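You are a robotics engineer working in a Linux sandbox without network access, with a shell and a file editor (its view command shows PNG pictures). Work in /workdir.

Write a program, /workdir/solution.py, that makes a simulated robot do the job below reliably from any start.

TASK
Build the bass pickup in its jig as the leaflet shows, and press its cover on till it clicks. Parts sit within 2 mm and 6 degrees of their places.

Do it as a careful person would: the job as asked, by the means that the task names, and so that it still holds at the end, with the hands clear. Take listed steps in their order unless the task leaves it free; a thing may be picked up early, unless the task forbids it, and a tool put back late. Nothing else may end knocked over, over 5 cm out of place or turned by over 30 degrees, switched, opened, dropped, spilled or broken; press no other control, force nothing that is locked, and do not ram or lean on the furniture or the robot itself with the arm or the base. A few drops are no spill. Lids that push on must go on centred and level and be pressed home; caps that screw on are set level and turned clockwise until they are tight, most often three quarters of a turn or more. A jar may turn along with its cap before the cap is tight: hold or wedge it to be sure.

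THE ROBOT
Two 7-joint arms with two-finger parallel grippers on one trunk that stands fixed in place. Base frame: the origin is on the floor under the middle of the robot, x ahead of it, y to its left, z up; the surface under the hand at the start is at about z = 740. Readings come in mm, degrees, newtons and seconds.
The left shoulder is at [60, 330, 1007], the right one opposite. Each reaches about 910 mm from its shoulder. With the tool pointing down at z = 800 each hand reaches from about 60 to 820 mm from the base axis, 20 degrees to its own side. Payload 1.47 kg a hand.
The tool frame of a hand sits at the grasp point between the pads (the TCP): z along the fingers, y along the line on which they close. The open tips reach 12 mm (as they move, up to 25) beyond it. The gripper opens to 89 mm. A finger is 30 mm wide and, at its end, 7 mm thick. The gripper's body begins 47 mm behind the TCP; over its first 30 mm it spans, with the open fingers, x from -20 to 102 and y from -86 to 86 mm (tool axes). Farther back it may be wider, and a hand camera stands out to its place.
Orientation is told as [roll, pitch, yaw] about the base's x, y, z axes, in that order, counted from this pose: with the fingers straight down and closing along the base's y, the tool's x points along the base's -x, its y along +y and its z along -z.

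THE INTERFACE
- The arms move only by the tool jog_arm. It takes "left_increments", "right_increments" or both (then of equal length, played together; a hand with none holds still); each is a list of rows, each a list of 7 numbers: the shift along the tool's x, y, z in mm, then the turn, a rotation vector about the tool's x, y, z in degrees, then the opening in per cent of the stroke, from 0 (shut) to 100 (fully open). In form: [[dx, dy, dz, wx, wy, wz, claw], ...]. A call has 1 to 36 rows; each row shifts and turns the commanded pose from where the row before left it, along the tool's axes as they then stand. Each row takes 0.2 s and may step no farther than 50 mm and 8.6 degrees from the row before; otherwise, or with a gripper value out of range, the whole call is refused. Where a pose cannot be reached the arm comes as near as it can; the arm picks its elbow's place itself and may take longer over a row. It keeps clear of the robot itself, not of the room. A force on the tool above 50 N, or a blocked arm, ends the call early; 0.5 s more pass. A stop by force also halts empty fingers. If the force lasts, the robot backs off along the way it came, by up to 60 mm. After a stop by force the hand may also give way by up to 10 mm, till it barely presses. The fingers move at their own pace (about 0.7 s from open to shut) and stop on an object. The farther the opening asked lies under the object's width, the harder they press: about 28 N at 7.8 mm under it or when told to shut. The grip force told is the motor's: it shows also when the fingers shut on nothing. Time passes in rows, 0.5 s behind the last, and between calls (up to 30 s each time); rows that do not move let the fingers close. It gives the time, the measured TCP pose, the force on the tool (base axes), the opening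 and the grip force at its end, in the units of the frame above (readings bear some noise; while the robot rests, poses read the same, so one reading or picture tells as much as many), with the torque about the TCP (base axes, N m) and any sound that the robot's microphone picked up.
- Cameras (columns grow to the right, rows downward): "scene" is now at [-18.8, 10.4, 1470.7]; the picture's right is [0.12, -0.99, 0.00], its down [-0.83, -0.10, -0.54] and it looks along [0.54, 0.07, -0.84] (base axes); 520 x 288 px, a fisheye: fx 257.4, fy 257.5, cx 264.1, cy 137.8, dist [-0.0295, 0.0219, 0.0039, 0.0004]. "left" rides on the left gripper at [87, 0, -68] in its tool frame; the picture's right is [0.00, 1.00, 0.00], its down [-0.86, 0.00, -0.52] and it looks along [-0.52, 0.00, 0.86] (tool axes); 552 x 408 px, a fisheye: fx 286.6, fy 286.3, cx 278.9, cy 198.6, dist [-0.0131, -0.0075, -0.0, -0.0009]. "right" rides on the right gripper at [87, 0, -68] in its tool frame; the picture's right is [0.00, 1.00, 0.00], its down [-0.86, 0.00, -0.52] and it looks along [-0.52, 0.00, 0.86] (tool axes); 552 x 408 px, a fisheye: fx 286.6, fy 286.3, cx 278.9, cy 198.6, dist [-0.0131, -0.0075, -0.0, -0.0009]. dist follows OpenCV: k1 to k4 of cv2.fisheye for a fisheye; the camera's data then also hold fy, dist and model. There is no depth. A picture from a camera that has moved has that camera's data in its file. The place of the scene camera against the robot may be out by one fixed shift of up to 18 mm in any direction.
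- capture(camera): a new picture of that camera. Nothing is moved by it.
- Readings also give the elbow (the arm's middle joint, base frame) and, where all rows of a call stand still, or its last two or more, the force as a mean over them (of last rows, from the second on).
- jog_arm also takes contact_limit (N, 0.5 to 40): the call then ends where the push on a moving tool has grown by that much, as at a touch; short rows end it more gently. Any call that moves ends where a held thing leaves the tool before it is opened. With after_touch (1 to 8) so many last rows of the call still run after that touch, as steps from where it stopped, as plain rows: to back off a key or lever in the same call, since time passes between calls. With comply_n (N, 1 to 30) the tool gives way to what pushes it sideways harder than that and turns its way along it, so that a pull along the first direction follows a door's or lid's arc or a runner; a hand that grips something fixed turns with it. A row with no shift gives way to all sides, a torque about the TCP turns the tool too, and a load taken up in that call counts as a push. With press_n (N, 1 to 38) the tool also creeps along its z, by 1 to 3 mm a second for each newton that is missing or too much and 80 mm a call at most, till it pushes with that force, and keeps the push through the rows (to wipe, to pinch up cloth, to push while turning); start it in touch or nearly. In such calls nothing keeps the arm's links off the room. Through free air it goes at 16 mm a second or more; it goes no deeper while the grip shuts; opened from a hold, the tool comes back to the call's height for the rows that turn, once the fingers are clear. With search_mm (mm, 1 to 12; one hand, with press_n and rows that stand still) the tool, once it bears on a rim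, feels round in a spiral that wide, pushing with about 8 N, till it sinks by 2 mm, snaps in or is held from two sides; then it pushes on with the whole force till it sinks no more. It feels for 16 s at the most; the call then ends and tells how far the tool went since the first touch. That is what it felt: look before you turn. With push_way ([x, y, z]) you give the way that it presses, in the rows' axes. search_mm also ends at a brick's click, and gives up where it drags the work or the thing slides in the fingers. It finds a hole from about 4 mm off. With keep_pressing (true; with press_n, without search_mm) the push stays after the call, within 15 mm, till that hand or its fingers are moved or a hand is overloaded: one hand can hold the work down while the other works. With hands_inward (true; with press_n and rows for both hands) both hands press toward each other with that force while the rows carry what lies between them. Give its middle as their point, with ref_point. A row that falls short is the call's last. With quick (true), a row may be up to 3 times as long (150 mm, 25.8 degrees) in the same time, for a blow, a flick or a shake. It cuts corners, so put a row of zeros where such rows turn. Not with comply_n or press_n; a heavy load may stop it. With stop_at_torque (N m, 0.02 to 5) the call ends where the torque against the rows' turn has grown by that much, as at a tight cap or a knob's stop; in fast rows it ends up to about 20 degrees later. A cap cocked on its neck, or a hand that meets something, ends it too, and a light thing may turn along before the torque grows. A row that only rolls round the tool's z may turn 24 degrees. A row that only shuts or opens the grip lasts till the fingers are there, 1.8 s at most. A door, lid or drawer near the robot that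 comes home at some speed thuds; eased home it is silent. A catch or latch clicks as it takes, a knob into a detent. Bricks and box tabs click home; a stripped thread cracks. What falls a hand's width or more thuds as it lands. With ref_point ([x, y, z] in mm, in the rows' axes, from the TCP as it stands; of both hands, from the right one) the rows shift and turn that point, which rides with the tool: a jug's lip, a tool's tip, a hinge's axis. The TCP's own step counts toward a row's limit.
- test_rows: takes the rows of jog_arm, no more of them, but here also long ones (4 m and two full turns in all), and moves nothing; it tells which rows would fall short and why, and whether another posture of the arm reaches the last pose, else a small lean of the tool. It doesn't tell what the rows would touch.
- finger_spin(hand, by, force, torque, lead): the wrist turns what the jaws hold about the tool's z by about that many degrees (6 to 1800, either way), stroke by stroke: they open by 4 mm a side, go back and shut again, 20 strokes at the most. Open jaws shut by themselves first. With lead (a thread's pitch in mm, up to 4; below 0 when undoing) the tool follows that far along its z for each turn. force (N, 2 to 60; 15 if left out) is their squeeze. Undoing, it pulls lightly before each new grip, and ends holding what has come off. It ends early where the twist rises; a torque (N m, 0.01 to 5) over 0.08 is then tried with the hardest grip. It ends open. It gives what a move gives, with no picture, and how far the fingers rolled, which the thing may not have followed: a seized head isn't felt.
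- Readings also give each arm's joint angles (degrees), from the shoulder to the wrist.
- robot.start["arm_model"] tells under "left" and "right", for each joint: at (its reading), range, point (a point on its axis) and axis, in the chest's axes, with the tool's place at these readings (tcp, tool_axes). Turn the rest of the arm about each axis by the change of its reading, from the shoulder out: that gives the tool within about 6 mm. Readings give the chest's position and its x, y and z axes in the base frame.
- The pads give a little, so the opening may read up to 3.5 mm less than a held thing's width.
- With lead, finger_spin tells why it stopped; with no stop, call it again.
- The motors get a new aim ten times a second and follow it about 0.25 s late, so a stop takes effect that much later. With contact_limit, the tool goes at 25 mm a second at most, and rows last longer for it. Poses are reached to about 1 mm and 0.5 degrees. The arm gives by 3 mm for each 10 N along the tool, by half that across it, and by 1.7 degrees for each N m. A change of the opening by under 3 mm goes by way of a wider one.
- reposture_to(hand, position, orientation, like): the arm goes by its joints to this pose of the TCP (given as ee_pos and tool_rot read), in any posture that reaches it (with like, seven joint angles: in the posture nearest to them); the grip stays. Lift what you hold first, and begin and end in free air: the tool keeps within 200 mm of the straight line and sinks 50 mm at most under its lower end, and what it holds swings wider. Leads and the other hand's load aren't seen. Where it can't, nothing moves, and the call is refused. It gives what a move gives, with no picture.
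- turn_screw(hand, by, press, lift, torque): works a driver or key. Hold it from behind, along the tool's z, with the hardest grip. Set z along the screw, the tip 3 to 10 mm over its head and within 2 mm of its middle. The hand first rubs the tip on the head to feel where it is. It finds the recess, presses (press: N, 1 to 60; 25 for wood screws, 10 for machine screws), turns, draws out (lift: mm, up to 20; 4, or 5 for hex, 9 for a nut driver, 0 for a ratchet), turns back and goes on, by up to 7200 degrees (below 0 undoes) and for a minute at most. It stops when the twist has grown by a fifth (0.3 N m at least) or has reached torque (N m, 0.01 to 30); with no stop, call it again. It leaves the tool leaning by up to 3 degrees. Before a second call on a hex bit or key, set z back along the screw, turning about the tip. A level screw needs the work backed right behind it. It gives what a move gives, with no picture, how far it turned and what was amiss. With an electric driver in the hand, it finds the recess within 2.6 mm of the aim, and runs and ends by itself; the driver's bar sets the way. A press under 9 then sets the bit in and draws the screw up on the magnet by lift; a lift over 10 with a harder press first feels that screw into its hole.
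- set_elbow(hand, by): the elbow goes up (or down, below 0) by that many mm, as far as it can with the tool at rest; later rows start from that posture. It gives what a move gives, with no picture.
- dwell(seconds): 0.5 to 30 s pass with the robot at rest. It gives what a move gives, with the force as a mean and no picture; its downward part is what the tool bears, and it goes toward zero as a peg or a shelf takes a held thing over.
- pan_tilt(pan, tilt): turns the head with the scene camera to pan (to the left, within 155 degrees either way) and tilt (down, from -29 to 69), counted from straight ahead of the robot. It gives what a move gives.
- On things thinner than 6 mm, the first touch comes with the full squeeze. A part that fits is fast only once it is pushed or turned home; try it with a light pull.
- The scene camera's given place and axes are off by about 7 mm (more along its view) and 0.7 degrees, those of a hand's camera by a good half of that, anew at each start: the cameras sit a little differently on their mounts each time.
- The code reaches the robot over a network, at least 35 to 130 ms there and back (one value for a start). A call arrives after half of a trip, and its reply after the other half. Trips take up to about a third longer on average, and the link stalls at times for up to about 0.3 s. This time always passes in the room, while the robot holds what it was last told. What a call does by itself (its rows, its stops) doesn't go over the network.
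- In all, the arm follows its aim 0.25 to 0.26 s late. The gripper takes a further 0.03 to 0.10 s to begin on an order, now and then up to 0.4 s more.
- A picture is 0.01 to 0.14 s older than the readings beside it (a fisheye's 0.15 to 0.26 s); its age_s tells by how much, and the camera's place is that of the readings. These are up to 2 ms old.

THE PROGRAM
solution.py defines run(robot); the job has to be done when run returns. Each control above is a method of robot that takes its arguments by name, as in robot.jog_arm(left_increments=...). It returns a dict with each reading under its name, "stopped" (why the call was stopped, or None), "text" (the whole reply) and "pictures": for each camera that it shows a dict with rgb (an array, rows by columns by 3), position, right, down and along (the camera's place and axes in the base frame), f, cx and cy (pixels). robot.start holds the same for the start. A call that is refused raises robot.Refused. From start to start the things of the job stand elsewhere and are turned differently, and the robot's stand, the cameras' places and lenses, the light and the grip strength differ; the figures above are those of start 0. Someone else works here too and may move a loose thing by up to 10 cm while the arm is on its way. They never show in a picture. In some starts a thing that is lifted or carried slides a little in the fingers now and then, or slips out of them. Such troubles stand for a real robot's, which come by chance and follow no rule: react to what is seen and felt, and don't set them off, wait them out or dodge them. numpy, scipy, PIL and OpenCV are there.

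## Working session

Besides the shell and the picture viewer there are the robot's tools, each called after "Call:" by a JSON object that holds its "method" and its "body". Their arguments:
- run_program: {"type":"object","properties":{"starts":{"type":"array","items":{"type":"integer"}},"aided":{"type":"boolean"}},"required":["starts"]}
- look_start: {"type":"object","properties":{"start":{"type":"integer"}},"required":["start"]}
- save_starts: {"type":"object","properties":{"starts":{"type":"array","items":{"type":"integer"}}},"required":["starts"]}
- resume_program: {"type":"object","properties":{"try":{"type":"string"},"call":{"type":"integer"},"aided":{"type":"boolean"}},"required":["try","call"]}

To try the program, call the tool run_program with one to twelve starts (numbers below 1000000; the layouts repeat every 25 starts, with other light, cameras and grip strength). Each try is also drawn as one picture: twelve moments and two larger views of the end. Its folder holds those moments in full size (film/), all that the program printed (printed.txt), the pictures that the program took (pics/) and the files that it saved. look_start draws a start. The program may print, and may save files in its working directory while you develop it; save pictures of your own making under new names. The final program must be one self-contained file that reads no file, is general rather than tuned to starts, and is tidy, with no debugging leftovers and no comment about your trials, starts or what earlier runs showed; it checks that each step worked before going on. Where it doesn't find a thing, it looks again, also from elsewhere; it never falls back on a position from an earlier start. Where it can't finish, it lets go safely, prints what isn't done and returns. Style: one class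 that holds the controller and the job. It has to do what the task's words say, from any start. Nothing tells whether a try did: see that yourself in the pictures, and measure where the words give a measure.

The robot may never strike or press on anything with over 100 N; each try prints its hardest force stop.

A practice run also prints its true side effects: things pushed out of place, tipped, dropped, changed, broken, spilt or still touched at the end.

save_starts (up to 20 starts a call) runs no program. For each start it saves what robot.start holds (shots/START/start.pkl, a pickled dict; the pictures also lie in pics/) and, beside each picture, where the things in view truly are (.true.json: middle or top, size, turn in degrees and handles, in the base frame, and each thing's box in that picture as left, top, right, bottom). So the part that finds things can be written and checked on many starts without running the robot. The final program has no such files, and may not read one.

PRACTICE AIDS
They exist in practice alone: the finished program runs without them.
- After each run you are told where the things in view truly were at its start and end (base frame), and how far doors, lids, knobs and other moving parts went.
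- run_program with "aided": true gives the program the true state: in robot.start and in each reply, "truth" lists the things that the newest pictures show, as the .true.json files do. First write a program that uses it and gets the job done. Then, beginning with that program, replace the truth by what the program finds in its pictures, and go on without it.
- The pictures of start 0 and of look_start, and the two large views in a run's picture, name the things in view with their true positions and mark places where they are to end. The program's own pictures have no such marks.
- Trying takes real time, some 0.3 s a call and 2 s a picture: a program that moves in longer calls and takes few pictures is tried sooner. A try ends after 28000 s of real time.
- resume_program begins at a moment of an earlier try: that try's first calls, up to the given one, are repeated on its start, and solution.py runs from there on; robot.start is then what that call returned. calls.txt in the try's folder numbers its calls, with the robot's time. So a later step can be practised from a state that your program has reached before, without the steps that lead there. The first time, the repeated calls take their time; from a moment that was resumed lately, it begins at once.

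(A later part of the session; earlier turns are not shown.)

```bash
cd /workdir; cat src/e_plan.py src/dev_run.py
```

```text
    # ------------------------------------------------------------------ knowing the table

    def table(self, hand):
        return self.jig[hand][2, 3] - JIG_FLOOR

    def viewpoint(self, hand, spot, turn=0., lean=12.):
        """The tool pose that puts the camera at spot, leaning outward as far as the reach demands."""
        bearing = heading(np.subtract(spot, SHOULDER[hand]))
        for outward in range(0, 41, 5):
            pose = frame(yaw=bearing, pitch=-outward) @ tool((0, 0, 0), 180 + turn, lean)
            pose = shifted(pose, spot - (pose @ self.mount[hand])[:3, 3])
            pose = raised(pose, max(0, TABLE + 80 - pose[2, 3]))
            if self.in_reach(hand, pose):
                return pose

    def look_from(self, hand, spots):
        views = []
        for spot in spots:
            pose = self.viewpoint(hand, *spot)
            if pose is not None:
                self.travel(hand, pose, STROKE)
                views.append(self.look(hand))
        return views

    def find_jig(self):
        """Finds the jig, and calibrates both hand cameras on it."""
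        for hand in HANDS:
            self.park(hand)
        for hand, x, y in (("left", 660, 40), ("right", 660, -120), ("left", 660, 220), ("left", 520, 40)):
            views = self.look_from(hand, [((x, y, TABLE + 280),)])
            found = self.find(views, "jig", 1, [], TABLE + JIG_FLOOR)
            if found:
                break
        else:
            raise Setback("the jig is not to be seen")
        rough, jigs = found[0].pose, {}
        for hand in (hand, HANDS[hand == "left"]):
            radial = frame(rough[:3, 3], heading(rough[:3, 3] - SHOULDER[hand]))
            views = self.look_from(hand, [(apply(radial, spot), turn, lean) for spot, turn, lean in (
                ((30, 0, 210), 0, 5), ((25, 75, 135), 65, 0), ((-40, 0, 170), 0, 35),
                ((25, -75, 135), -65, 0), ((70, 0, 135), 0, 0))])
            rough, match = self.fit(views, SHAPES["jig"].edges, rough, (10, 10, 5, .05, .05, 3),
                                    (24, 16, 12, 8, 5, 3, 2, 1.5, 1.5), calibrate=True)
            if match < .6:
                raise Setback("the jig does not show clearly")
            jigs[hand] = rough
        self.jig = jigs

    def survey(self):
        """Looks over the table and notes all that stands on it; once more from elsewhere if a part is missing."""
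        wanted, views = sorted(kind for kind, _ in STEPS[len(self.built):]), []
        rounds = {"left": ((-110, 90), (-110, 280), (70, 280), (70, 90)),
                  "right": ((-110, -70), (-110, -260), (70, -260), (70, -70))}
        for dx, dy in ((0, 0), (-60, 75)):
            for hand in sorted(HANDS, key=self.parked.get):
                spots = [self.jig[hand][:3, 3] + (x + dx, y + dy * np.sign(y), 240) for x, y in rounds[hand]]
                views += self.look_from(hand, [(spot, 0, lean) for spot, lean in zip(spots, (12, 12, 25, 25))])
            self.things, self.surveyed = self.identify(views, wanted), views
            if wanted == sorted(item.kind for item in self.things if item.kind in PARTS):
                break

    def identify(self, views, wanted):
        table, things = self.table("left"), [thing("jig", self.jig["left"])]
        for kind in ("holder", "cover", "baseplate", "rest", "coil", "pole", "bar"):
            count = wanted.count(kind) if kind in PARTS else 1
            for rest in [item for item in things if item.kind == "rest" and kind == "bar" and count]:
                bars = self.find(views, kind, 1, [], table + 14, rest)
                things, count = things + bars, count - len(bars)
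            if count:
                things += self.find(views, kind, count, things, table)
        return things + self.find(views, "leaflet", 1, [], table)

    def still_there(self, view, item):
        """Corrects a thing's pose from a new view, if it is still about where it was."""
        for edges in LOOKS[item.kind]:
            pose, match = self.fit([view], edges, item.pose, STANDING)
            if match > .65:
                item.pose = raised(pose, (item.pose[2, 3] - pose[2, 3]) / 2)
                return True
        return item.kind == "pole" and self.has_colour(view, item)

    # ------------------------------------------------------------------ planning

    def obstacles(self, around, without=None):
        points = np.vstack([apply(item.pose, SHAPES[item.kind].solid) for item in self.things if item is not without])
        return points[norm(points[:, :2] - around[:2, 3], axis=1) < np.where(points[:, 2] > around[2, 3] + 40, 230, 75)]

    def clearance(self, pose, opening, obstacles):
        """The least gap between the gripper (pads, their ribs, body) and the obstacles."""
        x, y, z = apply(inv(pose), obstacles).T
        gap, tip = opening / 2, fingertip(max(opening - 6, 0))
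        return min(np.max([abs(x - middle) - length, abs(y) - width, z - end], 0).min(initial=99)
                   for middle, length, width, end in ((0, 15, gap + 7, tip), (0, 8.5, gap + 14, tip - 6.5), (31, 81, 90, -42)))

    def stance(self, hand, poses, opening, obstacles):
        """Of some tool poses, the cost and the pose of the easiest and safest; the cost is inf if none will do."""
        best = np.inf, None
        for pose in poses:
            if self.in_reach(hand, pose):
                gap = self.clearance(pose, opening, obstacles)
                cost = 12 / max(min(gap, 8), .1) + (self.wrist_turn(hand, pose) / 90) ** 2
                if gap > .9 and cost < best[0]:
                    best = cost, pose
        return best

    def grips(self, kind):
        """The ways to hold a part, best first: their cost, and the part's pose in the tool's frame."""
        part, size = PARTS[kind], SHAPES[kind].size
        grips = []
        for tips, lean, shift in product(part.tips, part.leans, part.shifts):
            pads = frame((shift + lean / 16, 0, -fingertip(size[1])))
            grips.append((tips - part.tips[0] + lean / 6 + 3 * (shift / max(part.shifts)) ** 2 + abs(shift) / 10,
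                          inv(tool((0, 0, tips), 0, lean) @ pads)))
        return sorted(grips, key=lambda grip: grip[0])

    def stance_at(self, hand, item, held):
        """The cost and the tool pose of taking a part, or of putting it down."""
        poses = [item.pose @ frame(yaw=turn) @ inv(held) for turn in PARTS[item.kind].turns]
        return self.stance(hand, poses, SHAPES[item.kind].size[1] + 6, self.obstacles(item.pose, item))

    def seating(self, hand, kind, seat, held):
        """The cost of seating a held part, and the part's pose then."""
        part, width, jig = PARTS[kind], SHAPES[kind].size[1], self.jig[hand]
        sunk = raised(seat, part.caught - seat[2, 3])
        if self.lowest(sunk @ inv(held), width) < max(part.floor + 1, 3.5):
            return np.inf, None
        poses = [jig @ raised(sunk, 3) @ frame(yaw=turn) @ inv(held) for turn in part.turns]
        cost, pose = self.stance(hand, poses, width + 6, self.obstacles(jig @ sunk))
        return cost, None if pose is None else raised(pose @ held, seat[2, 3] - part.caught - 3)

    def plan(self, item, seat):
        """The best way to take a part, or None. It is direct if the same grip also serves to seat it."""
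        best = None
        for (cost, held), hand in product(self.grips(item.kind), HANDS):
            if best and best.cost < cost + 3:
                break
            taking, pose = self.stance_at(hand, item, held)
            if pose is not None:
                seating = self.seating(hand, item.kind, seat, held)[0]
                total = cost + taking + min(seating, 50) + self.parked[hand]
                if not best or total < best.cost:
                    best = Record(item=item, hand=hand, held=held, pose=pose, direct=seating < np.inf, cost=total)
        return best

    def room(self, item):
        """The gap between a thing and the nearest other one."""
        others = [apply(other.pose, SHAPES[other.kind].solid) for other in self.things if other is not item]
        others = np.vstack(others)
        return beside(item, others[others[:, 2] < item.pose[2, 3] + 40]).min()

    def bare(self, item):
        """Whether the last survey showed nothing but table where a thing would stand."""
        views = self.showing(self.surveyed, item.pose)
        points = apply(item.pose, SHAPES[item.kind].corners[::2] * 1.2 + np.sign(SHAPES[item.kind].corners[::2]) * 10)
        return bool(views) and (self.warmth(views[0], np.vstack([points, item.pose[:3, 3]])) < .45).all()
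import pickle, time, traceback
np.set_printoptions(precision=2,suppress=True,linewidth=220)
NAME=dict(holder='pole holder',cover='pickup cover',baseplate='pickup baseplate',rest='magnet rest',coil='wound coil',pole='pole piece',bar='ferrite bar',leaflet='leaflet')
def six(P): return np.r_[P[:3,3],np.degrees(untwist(inv(frame(yaw=heading(P[:3,0])))@P)[3:5]),heading(P[:3,0])]
def txt(a):
    if isinstance(a,np.ndarray) and a.shape==(4,4): return str(six(a))
    if isinstance(a,Record): return '<'+' '.join('%s=%s'%(k,txt(v)) for k,v in vars(a).items() if k not in('lens','light'))+'>'
    if isinstance(a,(list,tuple)): return '['+', '.join(txt(v) for v in a)+']' if len(a)<20 else '[%d]'%len(a)
    if isinstance(a,np.ndarray): return str(a) if a.size<13 else 'arr%s'%(a.shape,)
    if isinstance(a,float): return '%.2f'%a
    return str(a)
class Dev(PickupBuilder):
    def say(s,*a): s.logf.write('%6.1f '%s.readings['time']+' '.join(txt(v) for v in a)+'\n');s.logf.flush()
    def __init__(s,robot):
        s.logf=open('log.txt','w');s.shots=[];s.fits=[];s.quiet=0;s.seen=[]
        super().__init__(robot);s.first=[t for t in robot.start.get('truth') or [] if t['name'] in NAME.values()]
    def call(s,control,**k):
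        o=super().call(control,**k)
        if (o.get('stopped') and 'as much as was asked' not in o['stopped']) or o.get('heard') or any('out of reach' in q for q in o):
            s.say('  !!',control,o.get('stopped'),o.get('heard'),[(q,o[q]) for q in o if 'out of reach' in q],*[(h,o[h+'_ee_pos'],o[h+'_opening']) for h in HANDS if not s.parked[h]])
        s.watch(control,o)
        return o
    def watch(s,control,o):
        T=o.get('truth') or [];held=None
        if s.load and s.claw[s.load.hand]==0:
            P=s.pose(s.load.hand);want=apply(P@s.load.pose,(0,0,SHAPES[s.load.kind].size[2]/2))
            c=[t for t in T if t['name']==NAME[s.load.kind]]
            if c:
                held=min(c,key=lambda t:norm(want-t['centre']));rel=apply(inv(P),held['centre'])
                key=getattr(s.load,'rel',None)
                if key is None: s.load.rel=rel
                elif norm(rel-key)>1.6: s.say('  ~~ SLID',s.load.kind,rel-key,held['centre'],'tilt',held['tilt'],'open',s.opening(s.load.hand),control);s.load.rel=rel
        for t in T:
            if t is held or t['name'] not in NAME.values(): continue
            same=[u for u in s.seen if u['name']==t['name'] and norm(np.subtract(u['centre'],t['centre']))<1.8]
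            if not same:
                s.seen.append(t)
                if s.things and not any(NAME.get(i.kind)==t['name'] and norm(i.pose[:2,3]-t['centre'][:2])<2.5 for i in s.things) and t['name']!='leaflet' and not(norm(s.jig['left'][:2,3]-t['centre'][:2])<40 and t['tilt']<3):
                    s.say('  ~~ NEW',t['name'],t['centre'],t['yaw'],t['tilt'],control,*[s.pose(h)[:3,3] for h in HANDS if not s.parked[h]])
    def set_fingers(s,hand,opening):
        super().set_fingers(hand,opening)
        if opening==0: s.say('    shut',s.opening(hand),s.readings[hand+'_gripper_force'])
    def look(s,hand):
        s.call("dwell",seconds=.5);o=s.robot.capture(camera=hand)
        v=s.view(hand,o['pictures'][hand],s.pose(hand),s.opening(hand));v.n=len(s.shots)
        s.truth=o.get('truth') or []
        s.shots.append((hand,v.lens,v.tool,v.opening,s.truth));return v
    def fit(s,views,edges,guess,spread,*a,**k):
        P,q=super().fit(views,edges,guess,spread,*a,**k)
        if not s.quiet and sum(f[1]==[v.n for v in views] for f in s.fits[-3:])<3:
            name=[n+':'+kk for n,d in (('T',{x:m.edges for x,m in SHAPES.items()}),('H',HELD),('S',SEATED),('D',{'pole':LOOKS['pole'][1]})) for kk,e in d.items() if e is edges] or ['?:?']
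            near=[t for t in s.truth if t['name']==NAME.get(name[0].split(':')[1]) and norm(np.subtract(t['centre'][:2],P[:2,3]))<12]
            s.say('    fit',name[0],[v.n for v in views],P,'q',q,'d',six(inv(guess)@P),*[(t['centre'][:2],t['foot_top_z'][0],t['yaw'],t['tilt']) for t in near[:1]])
            s.fits.append((name[0],[v.n for v in views],guess,P,q))
        return P,q
    def find(s,*a,**k):
        s.quiet+=1
        try: r=super().find(*a,**k)
        finally: s.quiet-=1
        s.say('  find',a[1],a[2],[np.round(six(i.pose)[[0,1,5]]) for i in r]);return r
    def feel(s,hand,goal,*a,**k):
        r=super().feel(hand,goal,*a,**k)
        s.say('    feel',r,'at',s.pose(hand)[:3,3],'miss',s.pose(hand)[:3,3]-goal[:3,3],'F',s.readings[hand+'_wrist_force']);return r
    def identify(s,*a):
        r=super().identify(*a)
        for t in s.first:
            if not any(NAME.get(i.kind)==t['name'] and norm(i.pose[:2,3]-t['centre'][:2])<5 for i in r) and t['name']!='leaflet': s.say('  ~~ GONE',t['name'],t['centre'])
        s.first=[];return r
def logged(name):
    f=getattr(PickupBuilder,name)
    def g(s,*a,**k):
        if name!='see_load': s.say(name,*a)
        try: r=f(s,*a,**k)
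        except Setback as e: s.say('SETBACK in',name,e);raise
        if name=='see_load': s.say(' -> load',s.load.pose)
        if r is not None: s.say(' ->',name,r)
        return r
    setattr(Dev,name,g)
for n in 'survey take see_load insert inspect press_cover drag put_down nudge right_up'.split():
    if hasattr(PickupBuilder,n): logged(n)
def run(robot):
    b=Dev(robot);t=time.time()
    try: b.build()
    except Exception as e:
        b.say(traceback.format_exc());print('EXC',repr(e))
    print('built',len(b.built),'robot time',b.readings['time'],'real',round(time.time()-t))
    pickle.dump((b.shots,b.fits,b.mount,b.jig),open('shots.pkl','wb'))
```

```bash
cd /workdir; cat src/f_job.py; cat vt.py lg.sh ed.py fd.py
```

```text
    # ------------------------------------------------------------------ handling

    def lowest(self, pose, opening):
        """The height of the fingers' lowest corner."""
        return apply(pose, [(x, 0, fingertip(opening)) for x in (-13, 13)])[:, 2].min()

    def come_over(self, hand, item, pose, opening):
        """Brings the tool over a pose at a thing, looking on the way whether that is still there."""
        top = max(self.table(hand) + 32, apply(item.pose, SHAPES[item.kind].corners)[:, 2].max() + 7)
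        for dz, gap in ((TRAVEL_Z - pose[2, 3], STROKE), (top - self.lowest(pose, opening), opening)):
            before = item.pose
            self.travel(hand, raised(pose, dz), gap)
            if not self.still_there(self.look(hand), item):
                raise Setback(f"the {item.kind} is no longer where it was")
            pose = level(item.pose) @ inv(level(before)) @ pose
        return pose

    def take(self, plan):
        """Grips a part and lifts it."""
        item, hand, width = plan.item, plan.hand, SHAPES[plan.item.kind].size[1]
        grasp = self.come_over(hand, item, plan.pose, width + 6)
        if self.clearance(grasp, width + 6, self.obstacles(item.pose, item)) < 0:
            raise Setback(f"there is no room for the fingers at the {item.kind}")
        self.go(hand, raised(grasp, self.aim[hand][2, 3] - grasp[2, 3] - 4), step=3)
        if self.feel(hand, grasp, step=1.5):
            if self.pose(hand)[2, 3] > grasp[2, 3] + 1.2:
                raise Setback(f"the fingers met something beside the {item.kind}")
            self.move(hand, raised(self.aim[hand], .5), rest=0)
        self.set_fingers(hand, 0)
        if not width - 4.5 < self.opening(hand) < width + 1.5:
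            self.set_fingers(hand, max(width, self.opening(hand)) + 6)
            raise Setback(f"the fingers missed the {item.kind}")
        held = inv(self.pose(hand)) @ grasp @ plan.held
        held[1, 3] = 0
        self.things = [other for other in self.things if other is not item]
        self.load = Record(kind=item.kind, hand=hand, pose=held)
        self.go(hand, raised(self.aim[hand], 6), step=2, rest=0)

    def see_load(self):
        """Looks how the part lies in the fingers, where it can slide and swivel between the pads."""
        load, view = self.load, self.look(self.load.hand)
        pinch, expected = frame((0, 0, fingertip(self.opening(load.hand)) - 3)), view.tool @ load.pose
        if load.kind == "pole":
            guesses, spread = [raised(expected, -dz) for dz in (0, 3, 6)], (1, 1, 1.2, 1, 1, .5)
        else:
            guesses, spread = [view.tool @ pinch @ frame((x, 0, z), pitch=swivel) @ inv(pinch) @ load.pose for x, z, swivel
                               in product((0, -4, 4, -8, 8), (0, 3, 6), (0, -7, 7, -15, 15))], (1.5, .3, .8, 1, 3, .5)
        best = 0, None
        for guess in guesses:
            pose, match = self.fit([view], HELD[load.kind], guess, spread)
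            if match > best[0] + .1:
                best = match, pose
            if match > .7:
                break
        match, pose = best
        if match < .5:
            raise Setback(f"the {load.kind} does not show in the fingers")
        if load.kind == "pole":
            # Its distance from the camera does not show, so a larger shift is taken for a slide downward.
            ray = pose[:3, 3] - self.camera(view)[:3, 3]
            ray /= norm(ray[:2])
            away = (pose - expected)[:2, 3] @ ray[:2]
            pose = shifted(pose, ray * (np.clip(away, -.6, .6) - away))
        load.pose = inv(view.tool) @ pose

    def let_go(self):
        hand, width = self.load.hand, SHAPES[self.load.kind].size[1]
        self.set_fingers(hand, width + 6)
        self.load = None
        self.go(hand, raised(self.aim[hand], 10), step=3, rest=0)

    def put_down(self, seat):
        """Stands the held part on a free piece of the table, from which it can go straight into its seat."""
        load, hand = self.load, self.load.hand
        spots = sorted(product((-100, -125, -150, -175), range(-270, 241, 30)),
                       key=lambda spot: abs(spot[0] + 125) + abs(self.jig[hand][1, 3] + spot[1]))
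        for gap, (x, y), yaw in product((25, 12), spots, (90, 45, 135, 0)):
            item = thing(load.kind, frame(self.jig[hand][:3, 3] + (x, y, -JIG_FLOOR), yaw))
            if self.room(item) > gap and self.bare(item):
                pose = self.stance_at(hand, item, load.pose)[1]
                if pose is not None and getattr(self.plan(item, seat), "direct", False):
                    break
        else:
            raise Setback(f"there is no room to put the {load.kind} down")
        goal = pose @ load.pose
        self.travel(hand, raised(pose, 14))
        with suppress(Setback):
            self.see_load()
        self.go(hand, raised(goal, 8) @ inv(load.pose), step=5)
        if self.feel(hand, raised(goal, -4) @ inv(load.pose), 2):
            self.move(hand, raised(self.aim[hand], .3), rest=0)
        self.let_go()
        self.things.append(item)

    def drag(self, item, seat):
        """Slides a flat part, under the shut fingers, to where they can take it."""
        model, others = SHAPES[item.kind], self.things
        self.things = [other for other in others if other is not item]
        least, ways = min(self.room(item), 4) - .5, []
        for bearing in range(0, 360, 20):
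            for distance in range(5, 76, 5):
                way = apply(frame(yaw=bearing), (distance, 0, 0))
                moved = thing(item.kind, shifted(item.pose, way))
                if self.room(moved) < least:
                    break
                plan = distance % 15 == 0 and self.plan(moved, seat)
                if plan:
                    ways.append((plan.cost + distance / 20, way))
        self.things, options = others, []
        if ways:
            way = 1.2 * min(ways, key=lambda option: option[0])[1]
            own = apply(item.pose, model.solid[model.solid[:, 2] > model.face + 5])
            obstacles = np.vstack([self.obstacles(item.pose, item), own])
            for hand, lean, aside in product(HANDS, (0, 10, 20, 28), (0, -5, 5)):
                tip = frame((13 * (lean > 0), 0, -fingertip(0)))
                poses = [item.pose @ tool((0, aside, model.face), turn, lean) @ tip for turn in range(0, 360, 15)]
                cost, pose = self.stance(hand, [pose for pose in poses if self.in_reach(hand, shifted(pose, way))],
                                         0, obstacles)
                if pose is not None:
                    options.append((cost + lean / 5 + abs(aside) / 5, hand, pose))
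        if not options:
            raise Setback(f"the {item.kind} is out of the fingers' reach")
        _, hand, pose = min(options, key=lambda option: option[0])
        pose = self.come_over(hand, item, pose, 0)
        self.go(hand, raised(pose, 5), step=3)
        self.feel(hand, raised(pose, -7), 2)
        pressed = raised(self.aim[hand], -2)
        self.move(hand, pressed, shifted(pressed, way), step=2)
        self.rise(hand)
        self.survey()

    # ------------------------------------------------------------------ assembling

    def seat_of(self, place):
        """A part's seat in the jig's frame, going by where the parts under it lie."""
        if STEPS[len(self.built)][0] == "pole":
            coil = level(self.built[2 + (place[1] < 0)].pose)
            return frame((*apply(coil, (place[0], 0, 0))[:2], place[2]))
        if self.built:
            plate = level(self.built[0].pose)
            return raised(plate, -plate[2, 3]) @ frame(place)
        return frame(place)

    def over_wood(self, hand, pose):
        """Shifts a tool pose so that the foot of the held pole shows against the jig's bare margin."""
        jig = self.jig[hand]
        eye, foot = (apply(inv(jig) @ pose, point) for point in (self.mount[hand][:3, 3], self.load.pose[:3, 3]))
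        behind = foot + (foot - eye) * (3 - foot[2]) / (foot - eye)[2]
        spot = (63 * np.sign(apply(inv(jig), SHOULDER[hand])[0]), -8, 3)
        return self.drawn_in(hand, shifted(pose, jig[:3, :3] @ (spot - behind)))

    def insert(self, seat):
        """Lowers the held part into its seat, feeling round for the way in, and lets it go."""
        load, hand, kind = self.load, self.load.hand, self.load.kind
        part, jig, width = PARTS[kind], self.jig[hand], SHAPES[kind].size[1]
        goal = self.seating(hand, kind, seat, load.pose)[1]
        if goal is not None:
            hover = raised(goal, part.entry + 10 - seat[2, 3]) @ inv(load.pose)
            self.travel(hand, self.over_wood(hand, raised(hover, 2)) if kind == "pole" else hover)
            self.see_load()
        if self.seating(hand, kind, seat, load.pose)[1] is None:
            raise Setback(f"the {kind} cannot be seated as it is held")
        pose = goal @ inv(load.pose)
        self.go(hand, raised(pose, part.entry + 10 - seat[2, 3]), step=15)
        end = max(-1, jig[2, 3] + part.floor - self.lowest(pose, width))
        height, reached = part.entry + 3 - seat[2, 3], {}
        for spot in FEELING + [None]:
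            enough, spot = (part.sunk, spot) if spot else (part.caught, min(reached, key=reached.get))
            aside = shifted(pose, jig[:3, :3] @ (*spot, 0))
            self.go(hand, raised(aside, height), step=2)
            touched = self.feel(hand, raised(aside, end))
            reached[spot] = (self.pose(hand) @ load.pose)[2, 3] - jig[2, 3]
            if touched:
                self.move(hand, raised(self.aim[hand], .5 if reached[spot] < enough else 3), step=1.5, rest=0)
            if reached[spot] < enough or not touched:
                return self.let_go()
            height = max(reached.values()) + 3 - seat[2, 3]
        raise Setback(f"the {kind} does not go into its seat")

    def inspect(self, hand, kind, seat):
        """Looks, if need be from several sides, whether a part is seated; returns its pose in the jig's frame."""
        jig, corners = self.jig[hand], SHAPES[kind].corners[::2]
        spread = {"pole": (.3, .3, 3, .1, .1, .1), "bar": (2, 2, .1, .1, .1, 2)}.get(kind, (2,) * 6)
        self.rise(hand, jig[2, 3] + 65)
        self.set_fingers(hand, STROKE)
        for aside in (None, -60, 60):
            views = self.look_from(hand, [(apply(jig @ seat, (aside, 0, 150)), 0, 25)]) if aside else [self.look(hand)]
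            for view in views:
                pose, match = self.fit([view], SEATED[kind], jig @ seat, spread)
                off = apply(inv(jig @ seat) @ pose, corners) - corners
                if match > .5 and abs(off[:, :2]).max() < 2.5 and off[:, 2].max() < 2.2:
                    return inv(jig) @ pose
        raise Setback(f"the {kind} does not sit in its seat")

    def press_cover(self):
        """Presses on the cover's margins, with rising force, till it clicks."""
        top = level(self.built[-1].pose) @ frame((0, 0, 20 + fingertip(37)))
        options = [(self.stance(hand, [self.jig[hand] @ top @ tool((0, 0, 0), turn) for turn in (0, 180)],
                                37, self.obstacles(self.jig[hand])), hand) for hand in HANDS]
        (_, pose), hand = min(options, key=lambda option: option[0][0] + self.parked[option[1]])
        self.travel(hand, raised(pose, 6), 37)
        self.feel(hand, raised(pose, -3))
        for force in (6, 12, 20, 30):
            self.move(hand, rest=6, press_n=force)
            if self.clicked() and force > 10:
                break
        self.rise(hand)
        if not self.clicked():
            raise Setback("the cover does not click")

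    def clicked(self):
        return "snap" in self.heard or "click" in self.heard

    # ------------------------------------------------------------------ the job

    def next_seat(self):
        return self.seat_of(STEPS[len(self.built)][1])

    def step(self):
        """Brings the next part into its seat, or at least to a better place on the table."""
        kind, seat = STEPS[len(self.built)][0], self.next_seat()
        items = sorted((item for item in self.things if item.kind == kind), key=lambda item: item.pose[0, 3])
        if not items:
            raise Setback(f"the {kind} is not to be seen")
        best = None
        for plan in filter(None, (self.plan(item, seat) for item in items)):
            best = plan if not best or plan.cost < best.cost else best
            if best.cost < 9:
                break
        if not best and kind == "pole":
            raise Setback("no pole is in the fingers' reach")
        if not best:
            return self.drag(items[0], seat)
        self.take(best)
        if not best.direct:
            return self.put_down(seat)
        self.heard = ""
        self.insert(seat)
        self.built.append(thing(kind, self.inspect(best.hand, kind, seat)))

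    def free_hands(self):
        """Puts down what is still held, and lifts the hands clear."""
        if self.load:
            self.call("dwell", seconds=.5)
            if self.opening(self.load.hand) > 3:
                self.put_down(self.next_seat())
            self.load = None
        for hand in HANDS:
            self.rise(hand)

    def build(self):
        setbacks, known = 0, False
        while setbacks < 6:
            count = len(self.built)
            try:
                self.free_hands()
                if not self.jig:
                    self.find_jig()
                if count == len(STEPS):
                    self.press_cover()
                    break
                if not known:
                    self.survey()
                    known = True
                self.step()
            except (Setback, self.robot.Refused) as trouble:
                print("Setback:", trouble)
                setbacks, known = setbacks + 1, False
            if len(self.built) > count:
                setbacks = 0
        for hand in HANDS:
            self.park(hand)
import time,sys,pickle,glob
def build(files,extra=''):
    src=''.join(open('/workdir/src/'+f+'.py').read() for f in files)+extra
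    g={};open('/workdir/built','w').write(src);exec(compile(src,'/workdir/built','exec'),g);return g
G=build(['a_head','b_shapes','c_init','c_motion','d_vision','e_plan','f_job']);globals().update(G)
np.set_printoptions(precision=2,suppress=True,linewidth=200)
from crop import sheet
def opened(run):
    shots,fits,mount,jig=pickle.load(open(glob.glob('/workdir/runs/%s*/shots.pkl'%run)[0],'rb'))[:4]
    b=PickupBuilder.__new__(PickupBuilder);b.mount=mount;b.jig=jig;b.built=[];b.things=[];b.parked={h:False for h in HANDS}
    V=[b.view(h,p,P,o) for h,p,P,o,_ in shots]
    for i,v in enumerate(V): v.n=i;v.truth=shots[i][4]
    return b,V,fits
def show(P): return np.r_[P[:3,3],np.degrees(untwist(inv(frame(yaw=heading(P[:3,0])))@P)[3:5]),heading(P[:3,0])]
def raw(v): return (255*v.light**.4).astype('u1')[::-1,::-1].copy()
def overlay(b,v,edges,P,size=(540,400),reach=1.5,pad=12,dots=True):
    own,pts,sl,off=b.trace(v,edges,P,reach)
    if not len(pts): return np.zeros((size[1],size[0],3),'u1')
    q=b.project(v,pts);lo=q.min(0)-pad;hi=q.max(0)+pad;k=min(size[0]/(hi-lo)[0],size[1]/(hi-lo)[1])
    im=cv2.warpAffine((255*v.light**.35).astype('u1'),np.array([[k,0,-lo[0]*k],[0,k,-lo[1]*k]]),size,flags=cv2.INTER_CUBIC)
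    if dots:
      for a,d in zip(q,off): cv2.circle(im,tuple(np.round((a-lo)*k*4).astype(int)),5,(0,255,0) if abs(d)<.6 else (255,0,0) if np.isfinite(d) else (0,0,255),-1,cv2.LINE_AA,2)
    return im[::-1,::-1].copy()
def zoom(b,v,X,half=40,size=320):
    q=b.project(v,apply(inv(b.camera(v)),np.array(X,float)));k=size/2/half
    return cv2.warpAffine((255*v.light**.35).astype('u1'),np.array([[k,0,-(q[0]-half)*k],[0,k,-(q[1]-half)*k]]),(size,size),flags=cv2.INTER_CUBIC)[::-1,::-1].copy()
NAME=dict(holder='pole holder',cover='pickup cover',baseplate='pickup baseplate',rest='magnet rest',coil='wound coil',pole='pole piece',bar='ferrite bar',leaflet='leaflet')
def surveys(run):
    """the view lists of each survey of a run, with the merged truth"""
    b,V,F=opened(run);out=[];i=0
    issv=[abs(b.camera(v)[2,3]-b.jig['left'][2,3]-240)<5 for v in V]
    while i<len(V):
        if issv[i]:
            j=i
            while j<len(V) and j<i+8 and issv[j]: j+=1
            T=[]
            for v in V[i:j][::-1]:
                for t in v.truth:
                    if not any(u['name']==t['name'] and norm(np.subtract(u['centre'],t['centre']))<6 for u in T): T.append(t)
            if j-i>5: out.append((V[i:j],T))
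            i=j
        else: i+=1
    return b,out
#!/bin/bash
# short log of a run
for d in /workdir/runs/$1*; do echo "== $d"; grep -E "SETBACK|~~|!!|drag|put_down|survey|Traceback|Error|right_up|nudge" $d/log.txt | cut -c1-${2:-200}; done
def sub(p,a,b):
    p='/workdir/src/'+p+'.py';s=open(p).read();assert a in s,(p,a);open(p,'w').write(s.replace(a,b))
def between(p,a,b,new):
    p='/workdir/src/'+p+'.py';s=open(p).read();i=s.index(a);j=s.index(b,i) if b else len(s);open(p,'w').write(s[:i]+new+s[j:])
from vt import *
import data
def old(s):
    S,st,T=data.load(s)
    b=PickupBuilder.__new__(PickupBuilder);b.mount={}
    for h,(p,pos,r) in st.items():
        C=np.eye(4);u,_,vt=np.linalg.svd(np.c_[p['right'],p['down'],p['along']]);C[:3,:3]=u@vt;C[:3,3]=p['position']
        b.mount[h]=inv(tool(pos,r[2],r[1],r[0]))@C
    V=[b.view(h,p,P,o) for n,h,p,P,o,_ in S]
    for i,v in enumerate(V): v.n=i
    P=frame(np.array(T['pole holder'][0]['centre'])+[-10,190,12],-90);b.jig={}
    for h in HANDS:
        b.jig[h],q=b.fit([v for v in V if v.hand==h and apart(b.camera(v),P)<230],SHAPES['jig'].edges,P,(10,10,3,.05,.05,3),(16,12,8,5,3,2,1.5,1.5),True)
    return b,V[:10],[dict(t,name=k) for k,v in T.items() for t in v]
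def sets(olds=range(25,37),runs=(),n=1):
    for s in olds: yield ('old%d'%s,*old(s))
    for r in runs:
        b,S=surveys(r)
        for SV,T in S[:n]: yield (r,b,SV,T)
```

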